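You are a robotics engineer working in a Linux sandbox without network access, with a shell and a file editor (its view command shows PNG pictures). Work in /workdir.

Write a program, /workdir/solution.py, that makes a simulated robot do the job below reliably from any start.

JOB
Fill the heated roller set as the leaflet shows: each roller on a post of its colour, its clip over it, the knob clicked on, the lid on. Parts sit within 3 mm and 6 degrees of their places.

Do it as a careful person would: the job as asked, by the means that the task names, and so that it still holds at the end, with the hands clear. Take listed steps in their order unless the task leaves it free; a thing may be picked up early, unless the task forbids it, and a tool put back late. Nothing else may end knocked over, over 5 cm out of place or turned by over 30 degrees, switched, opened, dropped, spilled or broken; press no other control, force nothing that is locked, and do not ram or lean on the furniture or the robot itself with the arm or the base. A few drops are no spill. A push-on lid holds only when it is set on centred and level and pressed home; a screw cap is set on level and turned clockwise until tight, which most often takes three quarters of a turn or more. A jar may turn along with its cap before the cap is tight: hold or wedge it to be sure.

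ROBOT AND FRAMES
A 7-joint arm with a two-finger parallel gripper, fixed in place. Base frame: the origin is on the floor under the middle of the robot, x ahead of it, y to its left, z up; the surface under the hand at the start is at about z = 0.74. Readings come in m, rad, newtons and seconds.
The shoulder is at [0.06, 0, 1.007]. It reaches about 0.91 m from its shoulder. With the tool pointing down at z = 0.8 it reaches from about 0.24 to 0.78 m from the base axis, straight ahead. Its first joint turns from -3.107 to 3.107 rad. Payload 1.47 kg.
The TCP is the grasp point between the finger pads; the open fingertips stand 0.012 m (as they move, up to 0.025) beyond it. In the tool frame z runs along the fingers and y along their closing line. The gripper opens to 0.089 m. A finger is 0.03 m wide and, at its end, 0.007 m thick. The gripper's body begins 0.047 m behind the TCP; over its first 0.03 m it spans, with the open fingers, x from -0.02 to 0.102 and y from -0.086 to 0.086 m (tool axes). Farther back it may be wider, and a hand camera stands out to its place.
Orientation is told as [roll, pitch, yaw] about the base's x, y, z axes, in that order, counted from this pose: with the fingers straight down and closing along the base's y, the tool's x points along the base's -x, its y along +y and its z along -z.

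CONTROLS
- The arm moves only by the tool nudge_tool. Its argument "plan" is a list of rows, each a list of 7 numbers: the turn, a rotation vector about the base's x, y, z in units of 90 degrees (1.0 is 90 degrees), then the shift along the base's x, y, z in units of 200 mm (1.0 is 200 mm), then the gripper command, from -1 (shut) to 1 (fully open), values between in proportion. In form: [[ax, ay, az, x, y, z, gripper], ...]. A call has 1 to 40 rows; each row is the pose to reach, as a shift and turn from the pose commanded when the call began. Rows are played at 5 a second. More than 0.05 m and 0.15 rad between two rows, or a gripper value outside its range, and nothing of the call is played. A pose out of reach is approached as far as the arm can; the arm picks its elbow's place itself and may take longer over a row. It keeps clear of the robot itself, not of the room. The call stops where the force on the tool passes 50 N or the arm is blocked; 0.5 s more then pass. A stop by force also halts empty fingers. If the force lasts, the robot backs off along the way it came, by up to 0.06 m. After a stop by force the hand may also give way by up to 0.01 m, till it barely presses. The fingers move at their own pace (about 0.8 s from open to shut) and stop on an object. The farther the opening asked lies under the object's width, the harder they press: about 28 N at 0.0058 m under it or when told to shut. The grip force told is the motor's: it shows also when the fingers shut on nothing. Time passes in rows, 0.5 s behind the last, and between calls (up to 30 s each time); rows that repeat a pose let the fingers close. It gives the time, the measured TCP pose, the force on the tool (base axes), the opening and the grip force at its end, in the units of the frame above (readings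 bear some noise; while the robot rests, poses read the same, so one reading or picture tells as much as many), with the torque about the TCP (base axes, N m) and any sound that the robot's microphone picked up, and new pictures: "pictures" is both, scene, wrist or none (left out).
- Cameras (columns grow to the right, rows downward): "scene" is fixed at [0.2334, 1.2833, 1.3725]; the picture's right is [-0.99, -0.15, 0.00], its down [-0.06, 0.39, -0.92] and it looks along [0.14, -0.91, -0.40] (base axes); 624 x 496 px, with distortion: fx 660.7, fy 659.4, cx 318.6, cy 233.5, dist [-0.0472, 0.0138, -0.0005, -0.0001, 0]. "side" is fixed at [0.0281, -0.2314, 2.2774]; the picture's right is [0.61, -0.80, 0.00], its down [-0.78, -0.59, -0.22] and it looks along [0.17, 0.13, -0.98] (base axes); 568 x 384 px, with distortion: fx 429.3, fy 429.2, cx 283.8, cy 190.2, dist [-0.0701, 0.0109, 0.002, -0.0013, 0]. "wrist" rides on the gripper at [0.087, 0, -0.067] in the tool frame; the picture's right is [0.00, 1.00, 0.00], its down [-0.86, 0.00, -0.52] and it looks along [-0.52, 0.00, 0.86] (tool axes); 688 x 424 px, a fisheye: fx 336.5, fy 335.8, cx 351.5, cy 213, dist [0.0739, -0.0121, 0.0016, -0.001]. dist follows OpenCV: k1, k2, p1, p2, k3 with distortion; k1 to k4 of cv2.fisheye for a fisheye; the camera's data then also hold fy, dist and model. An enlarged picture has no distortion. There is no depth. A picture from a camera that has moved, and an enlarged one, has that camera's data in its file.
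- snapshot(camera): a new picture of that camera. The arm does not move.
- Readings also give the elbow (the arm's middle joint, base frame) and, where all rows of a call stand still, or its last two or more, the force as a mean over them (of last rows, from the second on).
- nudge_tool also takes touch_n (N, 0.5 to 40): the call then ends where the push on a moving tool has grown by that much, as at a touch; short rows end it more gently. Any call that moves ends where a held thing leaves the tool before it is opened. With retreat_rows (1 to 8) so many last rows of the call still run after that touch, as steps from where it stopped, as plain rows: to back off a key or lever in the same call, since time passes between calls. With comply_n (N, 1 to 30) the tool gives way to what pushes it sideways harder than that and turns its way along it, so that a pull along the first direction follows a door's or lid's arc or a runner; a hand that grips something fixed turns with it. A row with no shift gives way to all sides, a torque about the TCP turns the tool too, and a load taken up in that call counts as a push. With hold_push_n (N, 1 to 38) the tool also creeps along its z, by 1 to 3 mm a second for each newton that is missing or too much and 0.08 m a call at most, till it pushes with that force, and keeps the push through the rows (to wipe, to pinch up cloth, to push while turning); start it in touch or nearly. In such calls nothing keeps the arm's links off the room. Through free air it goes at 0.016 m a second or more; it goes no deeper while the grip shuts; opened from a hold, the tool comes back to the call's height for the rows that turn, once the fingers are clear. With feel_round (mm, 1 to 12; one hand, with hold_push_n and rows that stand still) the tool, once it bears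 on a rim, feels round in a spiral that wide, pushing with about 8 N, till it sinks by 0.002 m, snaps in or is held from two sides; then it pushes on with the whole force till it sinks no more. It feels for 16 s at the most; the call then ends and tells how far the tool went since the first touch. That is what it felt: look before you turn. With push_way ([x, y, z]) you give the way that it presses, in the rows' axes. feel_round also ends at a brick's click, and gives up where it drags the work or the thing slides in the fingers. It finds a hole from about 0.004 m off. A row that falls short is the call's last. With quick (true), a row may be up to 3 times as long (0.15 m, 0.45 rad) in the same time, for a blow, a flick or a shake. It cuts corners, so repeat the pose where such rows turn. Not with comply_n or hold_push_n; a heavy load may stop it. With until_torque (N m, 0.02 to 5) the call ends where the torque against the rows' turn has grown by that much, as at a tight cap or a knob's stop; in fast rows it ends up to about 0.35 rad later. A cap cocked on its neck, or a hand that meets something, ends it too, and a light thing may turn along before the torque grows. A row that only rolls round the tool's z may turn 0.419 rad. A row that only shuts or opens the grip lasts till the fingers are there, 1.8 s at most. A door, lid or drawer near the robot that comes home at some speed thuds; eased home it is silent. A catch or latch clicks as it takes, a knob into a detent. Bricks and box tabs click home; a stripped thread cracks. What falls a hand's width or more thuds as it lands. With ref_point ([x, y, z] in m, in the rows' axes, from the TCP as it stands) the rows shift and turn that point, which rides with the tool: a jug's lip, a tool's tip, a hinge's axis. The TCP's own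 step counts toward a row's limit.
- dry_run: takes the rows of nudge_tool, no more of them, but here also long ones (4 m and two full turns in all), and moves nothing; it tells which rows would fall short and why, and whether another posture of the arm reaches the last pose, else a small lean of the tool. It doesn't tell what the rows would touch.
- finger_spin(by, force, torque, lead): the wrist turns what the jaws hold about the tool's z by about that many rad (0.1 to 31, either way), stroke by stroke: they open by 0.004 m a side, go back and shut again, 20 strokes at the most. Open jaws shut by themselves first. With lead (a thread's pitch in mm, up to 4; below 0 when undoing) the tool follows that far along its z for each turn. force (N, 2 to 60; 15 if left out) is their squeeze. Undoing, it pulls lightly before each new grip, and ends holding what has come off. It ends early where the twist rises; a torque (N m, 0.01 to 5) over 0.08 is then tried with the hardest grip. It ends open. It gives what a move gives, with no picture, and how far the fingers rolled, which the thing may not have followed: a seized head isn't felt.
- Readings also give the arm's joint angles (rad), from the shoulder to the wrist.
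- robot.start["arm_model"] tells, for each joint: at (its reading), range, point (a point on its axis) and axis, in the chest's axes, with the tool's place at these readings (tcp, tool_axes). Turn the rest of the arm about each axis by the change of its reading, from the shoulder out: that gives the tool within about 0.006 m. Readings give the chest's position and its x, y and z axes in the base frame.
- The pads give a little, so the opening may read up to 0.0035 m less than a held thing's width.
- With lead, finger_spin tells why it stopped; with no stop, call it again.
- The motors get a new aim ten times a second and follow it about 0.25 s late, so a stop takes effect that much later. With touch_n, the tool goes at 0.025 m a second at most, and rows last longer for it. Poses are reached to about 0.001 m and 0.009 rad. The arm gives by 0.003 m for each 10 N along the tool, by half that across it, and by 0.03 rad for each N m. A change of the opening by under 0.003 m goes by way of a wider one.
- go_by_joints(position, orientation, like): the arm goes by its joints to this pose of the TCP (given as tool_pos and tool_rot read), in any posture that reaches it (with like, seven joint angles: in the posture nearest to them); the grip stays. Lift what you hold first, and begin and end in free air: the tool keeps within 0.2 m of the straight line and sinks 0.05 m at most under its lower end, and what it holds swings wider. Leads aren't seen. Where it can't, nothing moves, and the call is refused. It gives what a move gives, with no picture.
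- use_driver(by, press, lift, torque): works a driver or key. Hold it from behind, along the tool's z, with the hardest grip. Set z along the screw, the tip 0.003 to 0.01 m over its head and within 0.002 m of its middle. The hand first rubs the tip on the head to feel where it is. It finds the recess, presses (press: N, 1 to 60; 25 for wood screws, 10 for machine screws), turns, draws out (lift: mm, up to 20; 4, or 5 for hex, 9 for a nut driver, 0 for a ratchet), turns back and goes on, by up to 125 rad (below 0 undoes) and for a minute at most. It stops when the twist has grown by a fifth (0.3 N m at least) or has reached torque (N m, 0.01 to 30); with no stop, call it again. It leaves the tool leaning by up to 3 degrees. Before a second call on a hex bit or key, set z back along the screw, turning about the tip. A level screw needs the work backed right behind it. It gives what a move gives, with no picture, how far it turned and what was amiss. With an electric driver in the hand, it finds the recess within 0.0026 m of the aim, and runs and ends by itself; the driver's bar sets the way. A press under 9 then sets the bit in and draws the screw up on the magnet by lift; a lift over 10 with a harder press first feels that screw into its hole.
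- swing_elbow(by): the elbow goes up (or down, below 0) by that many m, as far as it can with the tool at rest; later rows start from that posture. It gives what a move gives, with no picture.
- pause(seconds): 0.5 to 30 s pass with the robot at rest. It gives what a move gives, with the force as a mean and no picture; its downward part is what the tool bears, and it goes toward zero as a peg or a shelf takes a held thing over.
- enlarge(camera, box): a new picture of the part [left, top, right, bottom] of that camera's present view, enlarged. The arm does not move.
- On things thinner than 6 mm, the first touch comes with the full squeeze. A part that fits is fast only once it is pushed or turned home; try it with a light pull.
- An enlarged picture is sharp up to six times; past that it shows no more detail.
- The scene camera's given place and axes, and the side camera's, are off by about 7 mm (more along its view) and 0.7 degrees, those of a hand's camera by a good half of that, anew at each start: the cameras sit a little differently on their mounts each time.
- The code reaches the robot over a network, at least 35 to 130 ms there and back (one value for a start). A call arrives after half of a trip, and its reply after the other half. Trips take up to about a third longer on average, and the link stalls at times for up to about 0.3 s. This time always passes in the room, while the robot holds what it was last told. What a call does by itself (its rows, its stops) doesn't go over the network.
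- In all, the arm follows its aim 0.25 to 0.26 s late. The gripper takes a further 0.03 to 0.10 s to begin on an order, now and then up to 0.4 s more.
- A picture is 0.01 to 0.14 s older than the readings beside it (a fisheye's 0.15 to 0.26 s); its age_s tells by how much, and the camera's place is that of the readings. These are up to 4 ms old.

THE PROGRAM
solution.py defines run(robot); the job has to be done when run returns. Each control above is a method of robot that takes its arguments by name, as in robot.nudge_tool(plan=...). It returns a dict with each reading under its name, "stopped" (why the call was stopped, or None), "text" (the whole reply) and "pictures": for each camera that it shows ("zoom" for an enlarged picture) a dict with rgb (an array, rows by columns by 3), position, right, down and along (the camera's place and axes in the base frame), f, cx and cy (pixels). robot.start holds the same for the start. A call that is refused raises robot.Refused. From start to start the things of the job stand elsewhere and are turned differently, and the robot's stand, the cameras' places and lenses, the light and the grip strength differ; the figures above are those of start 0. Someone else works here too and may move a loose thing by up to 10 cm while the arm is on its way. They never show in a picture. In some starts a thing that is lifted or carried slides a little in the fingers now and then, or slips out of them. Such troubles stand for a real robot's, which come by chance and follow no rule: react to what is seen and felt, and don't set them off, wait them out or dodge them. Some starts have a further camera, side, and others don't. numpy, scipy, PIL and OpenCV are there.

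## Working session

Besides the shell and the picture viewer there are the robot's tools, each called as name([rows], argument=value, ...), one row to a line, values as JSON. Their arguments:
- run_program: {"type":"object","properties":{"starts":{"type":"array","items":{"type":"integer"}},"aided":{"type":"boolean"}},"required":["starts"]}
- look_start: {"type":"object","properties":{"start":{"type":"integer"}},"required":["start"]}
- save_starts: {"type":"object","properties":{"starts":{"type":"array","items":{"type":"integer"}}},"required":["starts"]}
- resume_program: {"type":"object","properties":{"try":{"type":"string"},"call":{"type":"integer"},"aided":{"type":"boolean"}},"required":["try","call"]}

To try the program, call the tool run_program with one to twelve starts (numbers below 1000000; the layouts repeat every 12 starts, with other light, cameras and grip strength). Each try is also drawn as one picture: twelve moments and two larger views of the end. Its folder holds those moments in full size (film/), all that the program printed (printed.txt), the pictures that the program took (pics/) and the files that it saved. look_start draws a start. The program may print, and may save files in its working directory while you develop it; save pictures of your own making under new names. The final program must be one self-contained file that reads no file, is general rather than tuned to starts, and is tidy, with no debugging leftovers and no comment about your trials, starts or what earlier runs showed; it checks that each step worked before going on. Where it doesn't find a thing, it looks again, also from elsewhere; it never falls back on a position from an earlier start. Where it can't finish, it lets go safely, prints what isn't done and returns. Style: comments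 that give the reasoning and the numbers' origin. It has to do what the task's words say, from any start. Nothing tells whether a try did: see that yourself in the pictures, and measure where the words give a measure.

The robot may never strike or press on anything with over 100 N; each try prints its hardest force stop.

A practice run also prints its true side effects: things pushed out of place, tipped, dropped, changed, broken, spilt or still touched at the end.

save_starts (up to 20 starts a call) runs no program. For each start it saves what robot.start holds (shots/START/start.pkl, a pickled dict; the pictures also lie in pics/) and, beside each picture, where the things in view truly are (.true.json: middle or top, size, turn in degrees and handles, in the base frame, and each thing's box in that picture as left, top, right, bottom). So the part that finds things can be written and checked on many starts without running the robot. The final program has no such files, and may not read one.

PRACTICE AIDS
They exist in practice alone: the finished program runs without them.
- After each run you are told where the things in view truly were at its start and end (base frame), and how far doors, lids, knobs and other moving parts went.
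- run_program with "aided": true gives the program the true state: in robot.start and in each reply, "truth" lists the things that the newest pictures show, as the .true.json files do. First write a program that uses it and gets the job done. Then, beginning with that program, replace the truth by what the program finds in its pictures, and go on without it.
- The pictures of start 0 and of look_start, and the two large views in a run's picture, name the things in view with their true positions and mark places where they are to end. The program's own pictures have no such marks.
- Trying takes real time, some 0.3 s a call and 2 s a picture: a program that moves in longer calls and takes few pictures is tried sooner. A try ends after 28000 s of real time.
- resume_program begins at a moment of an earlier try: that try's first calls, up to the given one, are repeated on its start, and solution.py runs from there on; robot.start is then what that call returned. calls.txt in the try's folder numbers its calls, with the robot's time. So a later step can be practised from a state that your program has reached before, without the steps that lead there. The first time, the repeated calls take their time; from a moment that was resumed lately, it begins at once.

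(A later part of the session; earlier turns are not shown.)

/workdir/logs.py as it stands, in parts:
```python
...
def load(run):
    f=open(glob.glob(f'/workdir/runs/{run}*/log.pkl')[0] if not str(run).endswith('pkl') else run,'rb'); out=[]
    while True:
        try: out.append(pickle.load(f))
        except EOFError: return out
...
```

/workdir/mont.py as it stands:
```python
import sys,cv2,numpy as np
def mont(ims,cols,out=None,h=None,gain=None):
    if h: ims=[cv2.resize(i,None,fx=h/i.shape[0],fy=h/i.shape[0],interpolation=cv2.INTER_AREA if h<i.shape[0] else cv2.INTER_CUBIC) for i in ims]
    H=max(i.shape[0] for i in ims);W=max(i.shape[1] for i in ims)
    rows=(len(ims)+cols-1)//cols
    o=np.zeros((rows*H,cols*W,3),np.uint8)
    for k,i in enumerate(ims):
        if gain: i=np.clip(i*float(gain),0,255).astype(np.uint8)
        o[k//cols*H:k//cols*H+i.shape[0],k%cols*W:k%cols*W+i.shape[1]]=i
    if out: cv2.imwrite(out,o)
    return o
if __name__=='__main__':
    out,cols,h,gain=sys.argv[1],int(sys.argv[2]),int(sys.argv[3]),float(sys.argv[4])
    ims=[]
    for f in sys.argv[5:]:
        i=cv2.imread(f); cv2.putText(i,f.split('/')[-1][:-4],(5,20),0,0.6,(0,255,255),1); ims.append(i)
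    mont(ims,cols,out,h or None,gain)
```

run_program(starts=[72,73,74,75,76,77])

```text
start 72: the program ran to its end; ended at 1035 s after 635 calls; force stops 0; side effects: none; picture: runs/043_start72/film.png
truly, at the start (base frame, m): roller heater middle [0.393, -0.057, 0.79], turned 65.0 degrees; small heated roller middle [0.314, 0.38, 0.779], turned -59.0 degrees; small roller clip middle [0.251, -0.304, 0.768], turned 120.0 degrees; small heated roller middle [0.413, 0.221, 0.779], turned -169.0 degrees; small roller clip middle [0.368, -0.4, 0.776], turned -19.0 degrees; small heated roller middle [0.306, 0.184, 0.779], turned 97.0 degrees; small roller clip middle [0.647, -0.186, 0.752], turned -30.0 degrees; medium heated roller middle [0.71, 0.309, 0.771], turned -179.0 degrees; medium roller clip middle [0.447, -0.399, 0.776], turned -48.0 degrees; medium heated roller middle [0.274, 0.079, 0.754], turned -35.0 degrees; medium roller clip middle [0.458, -0.594, 0.768], turned -84.0 degrees; medium heated roller middle [0.482, 0.237, 0.779], turned 17.0 degrees; medium roller clip middle [0.347, -0.53, 0.768], turned -176.0 degrees; large heated roller middle [0.613, 0.28, 0.779], turned 70.0 degrees; large roller clip middle [0.458, 0.475, 0.768], turned -28.0 degrees; large heated roller middle [0.541, 0.451, 0.757], turned 179.0 degrees
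truly, at the end (base frame, m): roller heater middle [0.391, -0.059, 0.79], turned 64.0 degrees; small heated roller middle [0.391, -0.125, 0.819], turned 174.0 degrees; small roller clip middle [0.389, -0.124, 0.816], turned 64.0 degrees; small heated roller middle [0.416, -0.071, 0.819], turned 173.0 degrees; small roller clip middle [0.414, -0.071, 0.816], turned 64.0 degrees; small heated roller middle [0.443, -0.016, 0.819], turned 93.0 degrees; small roller clip middle [0.441, -0.015, 0.816], turned -117.0 degrees; medium heated roller middle [0.402, 0.003, 0.819], turned -127.0 degrees; medium roller clip middle [0.374, -0.049, 0.816], turned 64.0 degrees; medium heated roller middle [0.35, -0.105, 0.819], turned 75.0 degrees; medium roller clip middle [0.399, 0.003, 0.816], turned 64.0 degrees; medium heated roller middle [0.376, -0.051, 0.819], turned 4.0 degrees; medium roller clip middle [0.349, -0.104, 0.816], turned 63.0 degrees; large heated roller middle [0.304, -0.083, 0.819], turned -140.0 degrees; large roller clip middle [0.353, 0.027, 0.816], turned 64.0 degrees; large heated roller middle [0.356, 0.025, 0.819], turned -146.0 degrees
All done.

start 73: the program ran to its end; ended at 1123 s after 720 calls; force stops 0; side effects: none; picture: runs/043_start73/film.png
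truly, at the start (base frame, m): roller heater middle [0.432, 0.305, 0.79], turned -38.0 degrees; small heated roller middle [0.106, 0.636, 0.771], turned 128.0 degrees; small roller clip middle [0.615, 0.002, 0.776], turned 124.0 degrees; small heated roller middle [0.11, 0.454, 0.779], turned 24.0 degrees; small roller clip middle [0.549, 0.218, 0.752], turned 49.0 degrees; small heated roller middle [0.075, 0.39, 0.771], turned -108.0 degrees; small roller clip middle [0.457, -0.01, 0.768], turned 142.0 degrees; medium heated roller middle [0.229, 0.494, 0.779], turned 129.0 degrees; medium roller clip middle [0.808, -0.029, 0.755], turned -153.0 degrees; medium heated roller middle [-0.022, 0.559, 0.771], turned 84.0 degrees; medium roller clip middle [0.396, 0.078, 0.768], turned 142.0 degrees; medium heated roller middle [0.096, 0.694, 0.771], turned -66.0 degrees; medium roller clip middle [0.686, -0.139, 0.755], turned -83.0 degrees; large heated roller middle [0.345, 0.553, 0.779], turned 42.0 degrees; large roller clip middle [0.227, 0.26, 0.757], turned -132.0 degrees; large heated roller middle [0.244, 0.648, 0.779], turned 174.0 degrees
truly, at the end (base frame, m): roller heater middle [0.433, 0.304, 0.79], turned -39.0 degrees; small heated roller middle [0.462, 0.244, 0.819], turned -24.0 degrees; small roller clip middle [0.371, 0.322, 0.816], turned -39.0 degrees; small heated roller middle [0.415, 0.282, 0.819], turned -11.0 degrees; small roller clip middle [0.464, 0.246, 0.816], turned 140.0 degrees; small heated roller middle [0.369, 0.32, 0.819], turned -111.0 degrees; small roller clip middle [0.416, 0.284, 0.816], turned -39.0 degrees; medium heated roller middle [0.444, 0.317, 0.819], turned 81.0 degrees; medium roller clip middle [0.399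, 0.356, 0.816], turned 140.0 degrees; medium heated roller middle [0.397, 0.355, 0.819], turned 64.0 degrees; medium roller clip middle [0.446, 0.319, 0.816], turned -40.0 degrees; medium heated roller middle [0.49, 0.28, 0.819], turned -142.0 degrees; medium roller clip middle [0.491, 0.283, 0.816], turned 140.0 degrees; large heated roller middle [0.476, 0.357, 0.819], turned 35.0 degrees; large roller clip middle [0.524, 0.323, 0.816], turned -39.0 degrees; large heated roller middle [0.429, 0.395, 0.819], turned 107.0 degrees
All done.

start 74: the program ran to its end; ended at 1022 s after 656 calls; force stops 0; side effects: none; picture: runs/043_start74/film.png
truly, at the start (base frame, m): roller heater middle [0.493, -0.049, 0.79], turned -91.0 degrees; small heated roller middle [0.282, 0.228, 0.771], turned -74.0 degrees; small roller clip middle [0.268, -0.335, 0.768], turned -25.0 degrees; small heated roller middle [0.265, 0.016, 0.771], turned 20.0 degrees; small roller clip middle [0.33, -0.444, 0.776], turned -152.0 degrees; small heated roller middle [0.488, 0.445, 0.771], turned -153.0 degrees; small roller clip middle [0.485, -0.56, 0.752], turned 173.0 degrees; medium heated roller middle [0.665, 0.303, 0.754], turned -86.0 degrees; medium roller clip middle [0.303, -0.095, 0.768], turned 56.0 degrees; medium heated roller middle [0.668, 0.235, 0.771], turned -40.0 degrees; medium roller clip middle [0.273, -0.428, 0.768], turned 89.0 degrees; medium heated roller middle [0.587, 0.08, 0.772], turned 141.0 degrees; medium roller clip middle [0.572, -0.233, 0.776], turned -113.0 degrees; large heated roller middle [0.721, 0.309, 0.771], turned 12.0 degrees; large roller clip middle [0.422, 0.084, 0.772], turned 154.0 degrees; large heated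 roller middle [0.305, 0.445, 0.771], turned -93.0 degrees
truly, at the end (base frame, m): roller heater middle [0.493, -0.049, 0.79], turned -91.0 degrees; small heated roller middle [0.465, -0.05, 0.819], turned -91.0 degrees; small roller clip middle [0.467, -0.11, 0.816], turned -91.0 degrees; small heated roller middle [0.464, -0.109, 0.819], turned -111.0 degrees; small roller clip middle [0.468, -0.05, 0.816], turned -91.0 degrees; small heated roller middle [0.466, 0.01, 0.819], turned -146.0 degrees; small roller clip middle [0.469, 0.01, 0.816], turned -91.0 degrees; medium heated roller middle [0.509, -0.11, 0.819], turned 159.0 degrees; medium roller clip middle [0.513, -0.111, 0.816], turned -91.0 degrees; medium heated roller middle [0.51, -0.05, 0.819], turned -19.0 degrees; medium roller clip middle [0.513, -0.051, 0.816], turned -91.0 degrees; medium heated roller middle [0.511, 0.01, 0.819], turned -136.0 degrees; medium roller clip middle [0.513, 0.01, 0.816], turned -92.0 degrees; large heated roller middle [0.559, -0.111, 0.819], turned -77.0 degrees; large roller clip middle [0.566, 0.011, 0.816], turned -91.0 degrees; large heated roller middle [0.562, 0.01, 0.819], turned 168.0 degrees
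All done.

start 75: the program ran to its end; ended at 904 s after 582 calls; force stops 0; side effects: none; picture: runs/043_start75/film.png
truly, at the start (base frame, m): roller heater middle [0.523, 0.347, 0.79], turned 36.0 degrees; small heated roller middle [0.285, 0.644, 0.779], turned -136.0 degrees; small roller clip middle [0.368, 0.215, 0.768], turned -64.0 degrees; small heated roller middle [0.284, 0.259, 0.771], turned -40.0 degrees; small roller clip middle [0.729, -0.075, 0.776], turned -163.0 degrees; small heated roller middle [0.179, 0.757, 0.771], turned 121.0 degrees; small roller clip middle [0.787, -0.085, 0.752], turned -144.0 degrees; medium heated roller middle [0.187, 0.424, 0.779], turned 41.0 degrees; medium roller clip middle [0.622, 0.026, 0.776], turned 149.0 degrees; medium heated roller middle [0.369, 0.706, 0.754], turned -46.0 degrees; medium roller clip middle [0.309, 0.307, 0.768], turned 88.0 degrees; medium heated roller middle [0.033, 0.619, 0.771], turned 175.0 degrees; medium roller clip middle [0.492, 0.158, 0.768], turned 162.0 degrees; large heated roller middle [0.307, 0.414, 0.779], turned 47.0 degrees; large roller clip middle [0.414, 0.629, 0.768], turned -163.0 degrees; large heated roller middle [0.132, 0.532, 0.779], turned 175.0 degrees
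truly, at the end (base frame, m): roller heater middle [0.523, 0.347, 0.79], turned 36.0 degrees; small heated roller middle [0.588, 0.36, 0.819], turned 176.0 degrees; small roller clip middle [0.539, 0.326, 0.816], turned 36.0 degrees; small heated roller middle [0.54, 0.324, 0.819], turned -70.0 degrees; small roller clip middle [0.488, 0.291, 0.816], turned 36.0 degrees; small heated roller middle [0.49, 0.289, 0.819], turned 117.0 degrees; small roller clip middle [0.587, 0.362, 0.816], turned -143.0 degrees; medium heated roller middle [0.513, 0.36, 0.819], turned -26.0 degrees; medium roller clip middle [0.558, 0.399, 0.816], turned 36.0 degrees; medium heated roller middle [0.56, 0.397, 0.819], turned -154.0 degrees; medium roller clip middle [0.512, 0.363, 0.816], turned 36.0 degrees; medium heated roller middle [0.464, 0.325, 0.819], turned 147.0 degrees; medium roller clip middle [0.462, 0.327, 0.816], turned 37.0 degrees; large heated roller middle [0.482, 0.402, 0.819], turned 22.0 degrees; large roller clip middle [0.529, 0.44, 0.816], turned 37.0 degrees; large heated roller middle [0.434, 0.366, 0.819], turned 172.0 degrees
All done.

start 76: the program ran to its end; ended at 943 s after 621 calls; force stops 0; side effects: none; picture: runs/043_start76/film.png
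truly, at the start (base frame, m): roller heater middle [0.521, 0.313, 0.79], turned 42.0 degrees; small heated roller middle [0.389, 0.216, 0.771], turned 132.0 degrees; small roller clip middle [0.91, -0.062, 0.768], turned -117.0 degrees; small heated roller middle [0.211, 0.659, 0.771], turned -110.0 degrees; small roller clip middle [0.827, -0.148, 0.768], turned -63.0 degrees; small heated roller middle [0.267, 0.37, 0.779], turned 164.0 degrees; small roller clip middle [0.619, 0.152, 0.776], turned 150.0 degrees; medium heated roller middle [0.107, 0.583, 0.771], turned 72.0 degrees; medium roller clip middle [0.717, 0.175, 0.776], turned -103.0 degrees; medium heated roller middle [0.548, 0.508, 0.771], turned -145.0 degrees; medium roller clip middle [0.477, 0.143, 0.768], turned 62.0 degrees; medium heated roller middle [0.196, 0.598, 0.779], turned -146.0 degrees; medium roller clip middle [0.67, 0.108, 0.776], turned -164.0 degrees; large heated roller middle [0.276, 0.523, 0.779], turned -72.0 degrees; large roller clip middle [0.476, 0.675, 0.768], turned -106.0 degrees; large heated roller middle [0.368, 0.643, 0.779], turned -78.0 degrees
truly, at the end (base frame, m): roller heater middle [0.521, 0.313, 0.79], turned 42.0 degrees; small heated roller middle [0.496, 0.252, 0.819], turned 147.0 degrees; small roller clip middle [0.495, 0.254, 0.816], turned 42.0 degrees; small heated roller middle [0.54, 0.292, 0.819], turned -152.0 degrees; small roller clip middle [0.583, 0.334, 0.816], turned 43.0 degrees; small heated roller middle [0.585, 0.332, 0.819], turned -168.0 degrees; small roller clip middle [0.539, 0.294, 0.816], turned 42.0 degrees; medium heated roller middle [0.51, 0.326, 0.819], turned -4.0 degrees; medium roller clip middle [0.509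, 0.329, 0.816], turned 42.0 degrees; medium heated roller middle [0.465, 0.285, 0.819], turned 163.0 degrees; medium roller clip middle [0.553, 0.368, 0.816], turned 42.0 degrees; medium heated roller middle [0.554, 0.366, 0.819], turned 157.0 degrees; medium roller clip middle [0.464, 0.287, 0.816], turned 42.0 degrees; large heated roller middle [0.431, 0.324, 0.819], turned -58.0 degrees; large roller clip middle [0.429, 0.327, 0.816], turned 43.0 degrees; large heated roller middle [0.52, 0.404, 0.819], turned -127.0 degrees
All done.

start 77: the program ran to its end; ended at 901 s after 580 calls; force stops 0; side effects: none; picture: runs/043_start77/film.png
truly, at the start (base frame, m): roller heater middle [0.411, 0.283, 0.79], turned -131.0 degrees; small heated roller middle [0.16, 0.517, 0.779], turned 35.0 degrees; small roller clip middle [0.663, -0.105, 0.776], turned 15.0 degrees; small heated roller middle [0.003, 0.465, 0.771], turned -130.0 degrees; small roller clip middle [0.535, 0.214, 0.752], turned 25.0 degrees; small heated roller middle [0.281, 0.622, 0.779], turned -169.0 degrees; small roller clip middle [0.577, 0.019, 0.776], turned 48.0 degrees; medium heated roller middle [0.078, 0.53, 0.779], turned -3.0 degrees; medium roller clip middle [0.699, -0.177, 0.768], turned -98.0 degrees; medium heated roller middle [0.242, 0.377, 0.779], turned -134.0 degrees; medium roller clip middle [0.661, 0.247, 0.776], turned 22.0 degrees; medium heated roller middle [0.159, 0.396, 0.779], turned -33.0 degrees; medium roller clip middle [0.611, 0.09, 0.776], turned 21.0 degrees; large heated roller middle [0.069, 0.388, 0.757], turned -39.0 degrees; large roller clip middle [0.207, 0.767, 0.768], turned 144.0 degrees; large heated roller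 middle [0.228, 0.496, 0.779], turned 179.0 degrees
truly, at the end (base frame, m): roller heater middle [0.411, 0.283, 0.79], turned -130.0 degrees; small heated roller middle [0.39, 0.3, 0.819], turned 36.0 degrees; small roller clip middle [0.353, 0.254, 0.816], turned -130.0 degrees; small heated roller middle [0.429, 0.346, 0.819], turned -155.0 degrees; small roller clip middle [0.43, 0.344, 0.816], turned 48.0 degrees; small heated roller middle [0.351, 0.255, 0.819], turned -131.0 degrees; small roller clip middle [0.393, 0.298, 0.816], turned -131.0 degrees; medium heated roller middle [0.385, 0.225, 0.819], turned -18.0 degrees; medium roller clip middle [0.387, 0.224, 0.816], turned -130.0 degrees; medium heated roller middle [0.424, 0.271, 0.819], turned -166.0 degrees; medium roller clip middle [0.426, 0.27, 0.816], turned -130.0 degrees; medium heated roller middle [0.463, 0.317, 0.819], turned -51.0 degrees; medium roller clip middle [0.465, 0.316, 0.816], turned -130.0 degrees; large heated roller middle [0.425, 0.193, 0.819], turned -100.0 degrees; large roller clip middle [0.429, 0.19, 0.816], turned -130.0 degrees; large heated roller middle [0.502, 0.285, 0.819], turned 129.0 degrees
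All done.
```

run_program(starts=[78,79,80,81,82,83])

```text
start 78: the program ran to its end; ended at 963 s after 631 calls; force stops 0; side effects: none; picture: runs/044_start78/film.png
truly, at the start (base frame, m): roller heater middle [0.528, 0.394, 0.79], turned -46.0 degrees; small heated roller middle [0.456, 0.505, 0.77], turned -98.0 degrees; small roller clip middle [0.827, 0.023, 0.776], turned 26.0 degrees; small heated roller middle [0.261, 0.397, 0.779], turned 30.0 degrees; small roller clip middle [0.465, 0.166, 0.768], turned 102.0 degrees; small heated roller middle [0.464, 0.774, 0.771], turned 103.0 degrees; small roller clip middle [0.653, 0.279, 0.768], turned -130.0 degrees; medium heated roller middle [0.44, 0.239, 0.771], turned -122.0 degrees; medium roller clip middle [0.656, -0.011, 0.776], turned 80.0 degrees; medium heated roller middle [0.346, 0.568, 0.779], turned -168.0 degrees; medium roller clip middle [0.598, 0.199, 0.755], turned -40.0 degrees; medium heated roller middle [0.223, 0.806, 0.771], turned -33.0 degrees; medium roller clip middle [0.71, -0.131, 0.755], turned 143.0 degrees; large heated roller middle [0.318, 0.275, 0.771], turned 18.0 degrees; large roller clip middle [0.154, 0.503, 0.776], turned -115.0 degrees; large heated roller middle [0.153, 0.705, 0.771], turned 132.0 degrees
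truly, at the end (base frame, m): roller heater middle [0.528, 0.394, 0.79], turned -46.0 degrees; small heated roller middle [0.466, 0.417, 0.819], turned -30.0 degrees; small roller clip middle [0.468, 0.42, 0.816], turned -46.0 degrees; small heated roller middle [0.508, 0.374, 0.819], turned 17.0 degrees; small roller clip middle [0.552, 0.334, 0.816], turned -46.0 degrees; small heated roller middle [0.55, 0.332, 0.819], turned 66.0 degrees; small roller clip middle [0.509, 0.375, 0.816], turned -45.0 degrees; medium heated roller middle [0.498, 0.45, 0.819], turned -72.0 degrees; medium roller clip middle [0.542, 0.408, 0.816], turned -46.0 degrees; medium heated roller middle [0.54, 0.406, 0.819], turned -157.0 degrees; medium roller clip middle [0.501, 0.452, 0.816], turned -46.0 degrees; medium heated roller middle [0.583, 0.363, 0.819], turned -94.0 degrees; medium roller clip middle [0.584, 0.366, 0.816], turned -46.0 degrees; large heated roller middle [0.577, 0.442, 0.819], turned 74.0 degrees; large roller clip middle [0.621, 0.402, 0.816], turned -45.0 degrees; large heated roller middle [0.535, 0.485, 0.819], turned 74.0 degrees
All done.

start 79: the program ran to its end; ended at 921 s after 589 calls; force stops 0; side effects: none; picture: runs/044_start79/film.png
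truly, at the start (base frame, m): roller heater middle [0.363, 0.266, 0.79], turned -141.0 degrees; small heated roller middle [0.001, 0.662, 0.771], turned 146.0 degrees; small roller clip middle [0.616, 0.032, 0.776], turned 127.0 degrees; small heated roller middle [0.03, 0.518, 0.779], turned -178.0 degrees; small roller clip middle [0.64, -0.143, 0.768], turned -9.0 degrees; small heated roller middle [0.056, 0.411, 0.771], turned 82.0 degrees; small roller clip middle [0.494, 0.371, 0.768], turned -55.0 degrees; medium heated roller middle [0.339, 0.675, 0.771], turned 79.0 degrees; medium roller clip middle [0.566, -0.077, 0.776], turned -97.0 degrees; medium heated roller middle [-0.077, 0.584, 0.771], turned -35.0 degrees; medium roller clip middle [0.475, -0.028, 0.768], turned -118.0 degrees; medium heated roller middle [0.123, 0.47, 0.779], turned -36.0 degrees; medium roller clip middle [0.595, 0.326, 0.755], turned -56.0 degrees; large heated roller middle [0.398, 0.478, 0.771], turned 124.0 degrees; large roller clip middle [0.247, 0.783, 0.768], turned 114.0 degrees; large heated roller middle [0.165, 0.311, 0.771], turned 155.0 degrees
truly, at the end (base frame, m): roller heater middle [0.36, 0.263, 0.79], turned -140.0 degrees; small heated roller middle [0.388, 0.323, 0.819], turned 63.0 degrees; small roller clip middle [0.343, 0.283, 0.816], turned -139.0 degrees; small heated roller middle [0.296, 0.246, 0.819], turned 119.0 degrees; small roller clip middle [0.298, 0.245, 0.816], turned -140.0 degrees; small heated roller middle [0.342, 0.285, 0.819], turned 1.0 degrees; small roller clip middle [0.39, 0.322, 0.816], turned -140.0 degrees; medium heated roller middle [0.324, 0.212, 0.819], turned 11.0 degrees; medium roller clip middle [0.326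, 0.21, 0.816], turned -141.0 degrees; medium heated roller middle [0.417, 0.289, 0.819], turned -125.0 degrees; medium roller clip middle [0.374, 0.248, 0.816], turned -140.0 degrees; medium heated roller middle [0.371, 0.25, 0.819], turned -95.0 degrees; medium roller clip middle [0.418, 0.288, 0.816], turned 39.0 degrees; large heated roller middle [0.45, 0.25, 0.819], turned 127.0 degrees; large roller clip middle [0.452, 0.248, 0.816], turned -139.0 degrees; large heated roller middle [0.403, 0.211, 0.819], turned 118.0 degrees
All done.

start 80: the program ran to its end; ended at 894 s after 582 calls; force stops 0; side effects: none; picture: runs/044_start80/film.png
truly, at the start (base frame, m): roller heater middle [0.451, 0.359, 0.79], turned 59.0 degrees; small heated roller middle [0.153, 0.46, 0.779], turned 49.0 degrees; small roller clip middle [0.517, 0.119, 0.776], turned 113.0 degrees; small heated roller middle [0.184, 0.529, 0.779], turned 21.0 degrees; small roller clip middle [0.74, -0.052, 0.768], turned -151.0 degrees; small heated roller middle [0.166, 0.65, 0.779], turned -141.0 degrees; small roller clip middle [0.38, 0.206, 0.768], turned -162.0 degrees; medium heated roller middle [0.127, 0.745, 0.771], turned 130.0 degrees; medium roller clip middle [0.305, 0.264, 0.768], turned -179.0 degrees; medium heated roller middle [0.241, 0.603, 0.779], turned 139.0 degrees; medium roller clip middle [0.459, 0.062, 0.768], turned -118.0 degrees; medium heated roller middle [0.121, 0.494, 0.779], turned -133.0 degrees; medium roller clip middle [0.575, 0.005, 0.776], turned -149.0 degrees; large heated roller middle [0.055, 0.738, 0.771], turned -128.0 degrees; large roller clip middle [0.432, 0.53, 0.757], turned -127.0 degrees; large heated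 roller middle [0.023, 0.674, 0.771], turned -103.0 degrees
truly, at the end (base frame, m): roller heater middle [0.451, 0.359, 0.79], turned 59.0 degrees; small heated roller middle [0.507, 0.396, 0.819], turned -2.0 degrees; small roller clip middle [0.474, 0.347, 0.816], turned 59.0 degrees; small heated roller middle [0.476, 0.345, 0.819], turned -14.0 degrees; small roller clip middle [0.505, 0.396, 0.816], turned 59.0 degrees; small heated roller middle [0.445, 0.293, 0.819], turned -144.0 degrees; small roller clip middle [0.443, 0.294, 0.816], turned 58.0 degrees; medium heated roller middle [0.406, 0.317, 0.819], turned 40.0 degrees; medium roller clip middle [0.404, 0.319, 0.816], turned 59.0 degrees; medium heated roller middle [0.468, 0.419, 0.819], turned 123.0 degrees; medium roller clip middle [0.436, 0.369, 0.816], turned 59.0 degrees; medium heated roller middle [0.437, 0.368, 0.819], turned -167.0 degrees; medium roller clip middle [0.466, 0.42, 0.816], turned 59.0 degrees; large heated roller middle [0.363, 0.343, 0.819], turned 149.0 degrees; large roller clip middle [0.36, 0.345, 0.816], turned -121.0 degrees; large heated roller middle [0.424, 0.446, 0.819], turned -134.0 degrees
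All done.

start 81: the program ran to its end; ended at 1238 s after 830 calls; force stops 0; side effects: none; picture: runs/044_start81/film.png
truly, at the start (base frame, m): roller heater middle [0.414, -0.155, 0.79], turned -93.0 degrees; small heated roller middle [0.423, 0.265, 0.779], turned 79.0 degrees; small roller clip middle [0.474, -0.677, 0.768], turned 30.0 degrees; small heated roller middle [0.263, 0.05, 0.771], turned 103.0 degrees; small roller clip middle [0.382, -0.437, 0.776], turned 108.0 degrees; small heated roller middle [0.33, -0.012, 0.771], turned -75.0 degrees; small roller clip middle [0.3, -0.653, 0.768], turned -50.0 degrees; medium heated roller middle [0.606, -0.12, 0.771], turned -99.0 degrees; medium roller clip middle [0.481, -0.346, 0.776], turned -125.0 degrees; medium heated roller middle [0.449, 0.347, 0.771], turned 27.0 degrees; medium roller clip middle [0.456, -0.507, 0.776], turned -11.0 degrees; medium heated roller middle [0.724, 0.199, 0.771], turned 144.0 degrees; medium roller clip middle [0.44, -0.433, 0.776], turned 54.0 degrees; large heated roller middle [0.425, 0.072, 0.779], turned 91.0 degrees; large roller clip middle [0.275, 0.207, 0.757], turned 0.0 degrees; large heated roller middle [0.486, 0.283, 0.779], turned 8.0 degrees
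truly, at the end (base frame, m): roller heater middle [0.413, -0.154, 0.79], turned -93.0 degrees; small heated roller middle [0.388, -0.093, 0.819], turned -24.0 degrees; small roller clip middle [0.391, -0.093, 0.816], turned -93.0 degrees; small heated roller middle [0.382, -0.213, 0.819], turned -3.0 degrees; small roller clip middle [0.388, -0.153, 0.816], turned -93.0 degrees; small heated roller middle [0.385, -0.153, 0.819], turned -112.0 degrees; small roller clip middle [0.385, -0.213, 0.816], turned -93.0 degrees; medium heated roller middle [0.43, -0.155, 0.819], turned -115.0 degrees; medium roller clip middle [0.433, -0.156, 0.816], turned -93.0 degrees; medium heated roller middle [0.432, -0.095, 0.819], turned -77.0 degrees; medium roller clip middle [0.434, -0.095, 0.816], turned -93.0 degrees; medium heated roller middle [0.426, -0.215, 0.819], turned 133.0 degrees; medium roller clip middle [0.428, -0.214, 0.816], turned -91.0 degrees; large heated roller middle [0.48, -0.158, 0.819], turned -171.0 degrees; large roller clip middle [0.488, -0.097, 0.816], turned -93.0 degrees; large heated roller middle [0.484, -0.097, 0.819], turned -104.0 degrees
All done.

start 82: the program ran to its end; ended at 959 s after 591 calls; force stops 0; side effects: none; picture: runs/044_start82/film.png
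truly, at the start (base frame, m): roller heater middle [0.487, -0.1, 0.79], turned -88.0 degrees; small heated roller middle [0.32, 0.307, 0.779], turned -120.0 degrees; small roller clip middle [0.398, -0.6, 0.768], turned -41.0 degrees; small heated roller middle [0.334, 0.403, 0.771], turned 74.0 degrees; small roller clip middle [0.406, -0.509, 0.776], turned 99.0 degrees; small heated roller middle [0.286, -0.004, 0.771], turned 70.0 degrees; small roller clip middle [0.437, -0.234, 0.752], turned -10.0 degrees; medium heated roller middle [0.436, 0.435, 0.771], turned 96.0 degrees; medium roller clip middle [0.493, -0.241, 0.768], turned -5.0 degrees; medium heated roller middle [0.419, 0.193, 0.779], turned 101.0 degrees; medium roller clip middle [0.339, -0.077, 0.768], turned 164.0 degrees; medium heated roller middle [0.262, 0.218, 0.771], turned -77.0 degrees; medium roller clip middle [0.418, -0.367, 0.776], turned 27.0 degrees; large heated roller middle [0.31, 0.088, 0.779], turned -41.0 degrees; large roller clip middle [0.578, 0.293, 0.776], turned 118.0 degrees; large heated roller middle [0.488, 0.221, 0.779], turned -174.0 degrees
truly, at the end (base frame, m): roller heater middle [0.487, -0.099, 0.79], turned -88.0 degrees; small heated roller middle [0.458, -0.1, 0.819], turned 137.0 degrees; small roller clip middle [0.46, -0.1, 0.816], turned -88.0 degrees; small heated roller middle [0.457, -0.04, 0.819], turned 49.0 degrees; small roller clip middle [0.458, -0.039, 0.816], turned -89.0 degrees; small heated roller middle [0.46, -0.16, 0.819], turned -31.0 degrees; small roller clip middle [0.463, -0.159, 0.816], turned 92.0 degrees; medium heated roller middle [0.506, -0.159, 0.819], turned -1.0 degrees; medium roller clip middle [0.506,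 -0.098, 0.816], turned -88.0 degrees; medium heated roller middle [0.503, -0.099, 0.819], turned 41.0 degrees; medium roller clip middle [0.504, -0.038, 0.816], turned -89.0 degrees; medium heated roller middle [0.501, -0.039, 0.819], turned 179.0 degrees; medium roller clip middle [0.51, -0.159, 0.816], turned -88.0 degrees; large heated roller middle [0.554, -0.097, 0.819], turned -44.0 degrees; large roller clip middle [0.562, -0.157, 0.816], turned -88.0 degrees; large heated roller middle [0.553, -0.037, 0.819], turned 164.0 degrees
All done.

start 83: the program ran to its end; ended at 858 s after 573 calls; force stops 0; side effects: none; picture: runs/044_start83/film.png
truly, at the start (base frame, m): roller heater middle [0.476, 0.266, 0.79], turned -46.0 degrees; small heated roller middle [0.359, 0.51, 0.779], turned 49.0 degrees; small roller clip middle [0.488, -0.052, 0.752], turned 125.0 degrees; small heated roller middle [0.308, 0.305, 0.771], turned -82.0 degrees; small roller clip middle [0.428, 0.106, 0.768], turned 24.0 degrees; small heated roller middle [0.144, 0.404, 0.779], turned 137.0 degrees; small roller clip middle [0.404, 0.038, 0.768], turned 129.0 degrees; medium heated roller middle [0.165, 0.291, 0.771], turned 64.0 degrees; medium roller clip middle [0.813, -0.086, 0.755], turned -144.0 degrees; medium heated roller middle [0.128, 0.613, 0.771], turned 19.0 degrees; medium roller clip middle [0.661, -0.015, 0.776], turned -143.0 degrees; medium heated roller middle [0.437, 0.56, 0.755], turned -47.0 degrees; medium roller clip middle [0.684, 0.254, 0.768], turned 62.0 degrees; large heated roller middle [0.026, 0.414, 0.771], turned 121.0 degrees; large roller clip middle [0.374, 0.445, 0.776], turned 146.0 degrees; large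 heated roller middle [0.317, 0.617, 0.779], turned -166.0 degrees
truly, at the end (base frame, m): roller heater middle [0.476, 0.266, 0.79], turned -46.0 degrees; small heated roller middle [0.497, 0.203, 0.819], turned -2.0 degrees; small roller clip middle [0.417, 0.292, 0.816], turned -45.0 degrees; small heated roller middle [0.456, 0.246, 0.819], turned -94.0 degrees; small roller clip middle [0.498, 0.204, 0.816], turned -47.0 degrees; small heated roller middle [0.415, 0.29, 0.819], turned 74.0 degrees; small roller clip middle [0.458, 0.247, 0.816], turned -46.0 degrees; medium heated roller middle [0.488, 0.277, 0.819], turned 61.0 degrees; medium roller clip middle [0.45, 0.322, 0.816], turned 134.0 degrees; medium heated roller middle [0.447, 0.321, 0.819], turned -7.0 degrees; medium roller clip middle [0.491, 0.279, 0.816], turned -47.0 degrees; medium heated roller middle [0.53, 0.234, 0.819], turned 141.0 degrees; medium roller clip middle [0.532, 0.235, 0.816], turned -50.0 degrees; large heated roller middle [0.483, 0.356, 0.819], turned -115.0 degrees; large roller clip middle [0.57, 0.274, 0.816], turned -46.0 degrees; large heated roller middle [0.525, 0.312, 0.819], turned -144.0 degrees
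All done.
```

```bash
cd /workdir; cat u43.py; python u43.py 043 && cp v/a.png v/e43.png; python u43.py 044 && cp v/a.png v/e44.png; awk 'length>120 {print FILENAME":"FNR": "length}' solution.py | wc -l
```

```text
import sys,glob,cv2,numpy as np
ims=[]
for d in sorted(glob.glob(f'runs/{sys.argv[1]}_*')):
    im=cv2.imread(d+'/film.png')[600:,640:].copy()
    cv2.putText(im,d[-7:],(5,20),0,0.7,(0,0,255),2); ims.append(im)
cv2.imwrite('v/a.png',np.vstack([np.hstack(ims[i:i+2]) for i in range(0,len(ims),2)]))
18
```

View /workdir/v/e43.png

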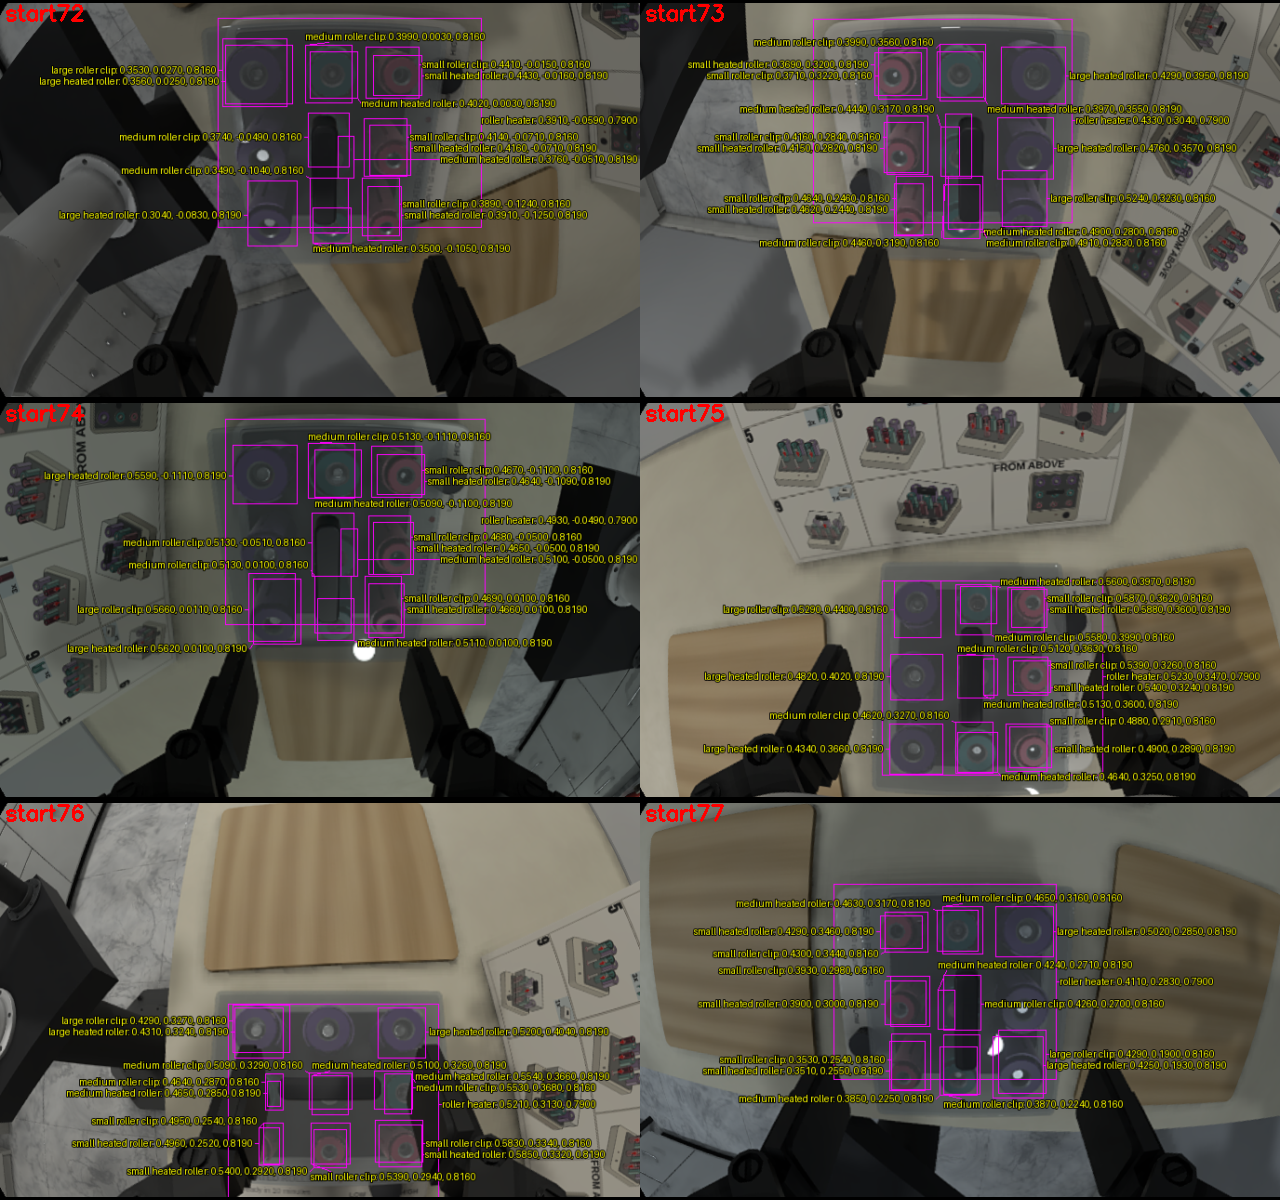

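View /workdir/v/e44.png

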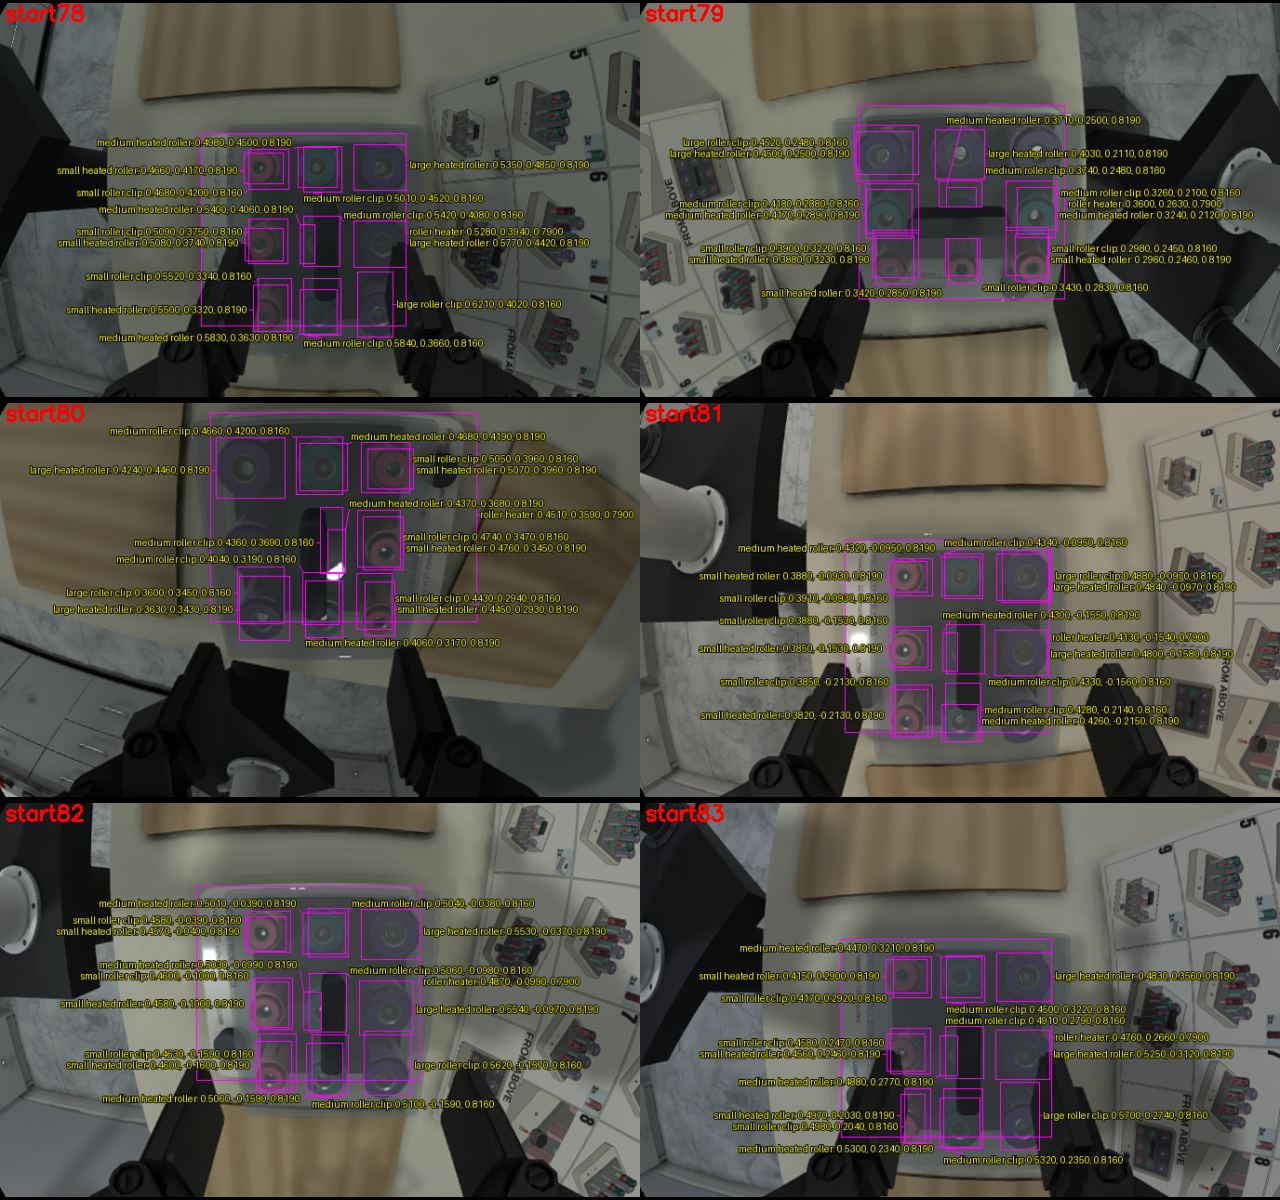

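```bash
cd /workdir && ls runs/044_start81 | head; cat runs/044_start81/pics/$(ls runs/044_start81/pics | grep wrist.json | sed -n 20p); cat mkres2.py | head -20
```

```text
calls.txt
film
film.png
pics
printed.txt
solution.py
{"position": [0.4802, 0.2386, 1.1409], "right": [0.2392, -0.971, 0.0021], "down": [-0.9668, -0.2379, 0.0938], "along": [-0.0907, -0.0245, -0.9955], "f": 336.5, "cx": 351.5, "cy": 213.0, "fy": 335.8, "dist": [0.0739, -0.0121, 0.0016, -0.001], "model": "fisheye", "age_s": 0.167}# python mkres.py RUN CALL NFILLED bodyfile : dev solution that rebuilds the job's state and runs body(job)
import sys,base64,subprocess
from t6 import *
run,call,nf,body=sys.argv[1],int(sys.argv[2]),int(sys.argv[3]),sys.argv[4]
S=int(run.split('start')[1]); s=S%12
st=pickle.load(open(f'/workdir/shots/{S}/start.pkl','rb')); w=dict(st['pictures']['wrist']); cam=Camera(w,meas(st)); w.pop('rgb'); st['pictures']={'wrist':w}
V=[]
for f in sorted(glob.glob(f'/workdir/runs/{run}/pics/*.json'))[:24]:
    if f.endswith('wrist.json') or f.endswith('zoom.json'):
        p=json.load(open(f)); p['rgb']=cv2.imread(f[:-4]+'png')[:,:,::-1]; V.append(View(p,cam,0.089))
sv=[v for v in V if v.dist is not None][1:14]; close=[v for v in V if v.dist is None][:5]
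Hh=quick(s)[1].heater; cam.balance(close,Hh); Hh,e=calibrate(cam,Hh,close+best_views(sv,Hh.p,7)); print('cal',e,Hh.p,cam.error.p*1e3)
H=(Hh.R,Hh.p); cal=(cam.gain,cam.error.R,cam.error.p)+H
_,_,loose,lf,g,lp=pickle.load(open(f'/workdir/tab{s}.pkl','rb'))
import zlib
blob=base64.b64encode(zlib.compress(pickle.dumps((st,cal,H,loose,lf,g,lp)))).decode()
open('/workdir/src/x9.py','w').write(f'''
def _job(robot):
    import base64,zlib
    st,cal,H,loose,lf,g,lp=_pk.loads(zlib.decompress(base64.b64decode("{blob}")))
```

```bash
cd /workdir && cat > u50.py <<'E'
import sys,glob,cv2,json,numpy as np
from mont import mont
ims=[]
for d in sorted(sum((glob.glob(f'runs/{n}_*') for n in sys.argv[1:]),[])):
    F=sorted(glob.glob(d+'/pics/*.json'),key=lambda f:int(f.split('/')[-1].split('_')[0]))
    P=[(f,json.load(open(f))) for f in F if 'zoom' in f or 'wrist' in f]
    down=[f for f,p in P if 'zoom' in f and abs(p['position'][2]-1.038)<0.012 and p['along'][2]<-0.85]
    pair=down[-2:]; f=min(pair,key=lambda f:json.load(open(f))['f'])
    im=cv2.imread(f[:-4]+'png'); im=np.clip(255*(im/np.percentile(im,98))**0.7,0,255).astype(np.uint8); im=cv2.resize(im,(440,440),interpolation=cv2.INTER_AREA)
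    cv2.putText(im,d[-7:],(5,20),0,0.7,(0,0,255),2); ims.append(im)
    s=''.join('z' if 'zoom' in f else 'r' if abs(p['position'][2]-1.14)<0.003 else 'S' if abs(p['position'][2]-1.22)<0.003 else 'w' for f,p in P)
    import re
    print(d[-7:],'local searches at',[P[m.start()][0].split('/')[-1][:-11] for m in re.finditer('r{3,4}',s)],'surveys',len(re.findall('S{10,13}',s)))
mont(ims,4,'v/a.png')
E
python u50.py 043 044
```

```text
start72 local searches at ['081'] surveys 1
start73 local searches at ['290', '490', '542'] surveys 1
start74 local searches at ['291'] surveys 1
start75 local searches at [] surveys 1
start76 local searches at [] surveys 1
start77 local searches at ['129'] surveys 1
start78 local searches at [] surveys 1
start79 local searches at [] surveys 1
start80 local searches at ['174'] surveys 1
start81 local searches at ['227', '630', '754', '815'] surveys 1
start82 local searches at [] surveys 1
start83 local searches at [] surveys 1
```

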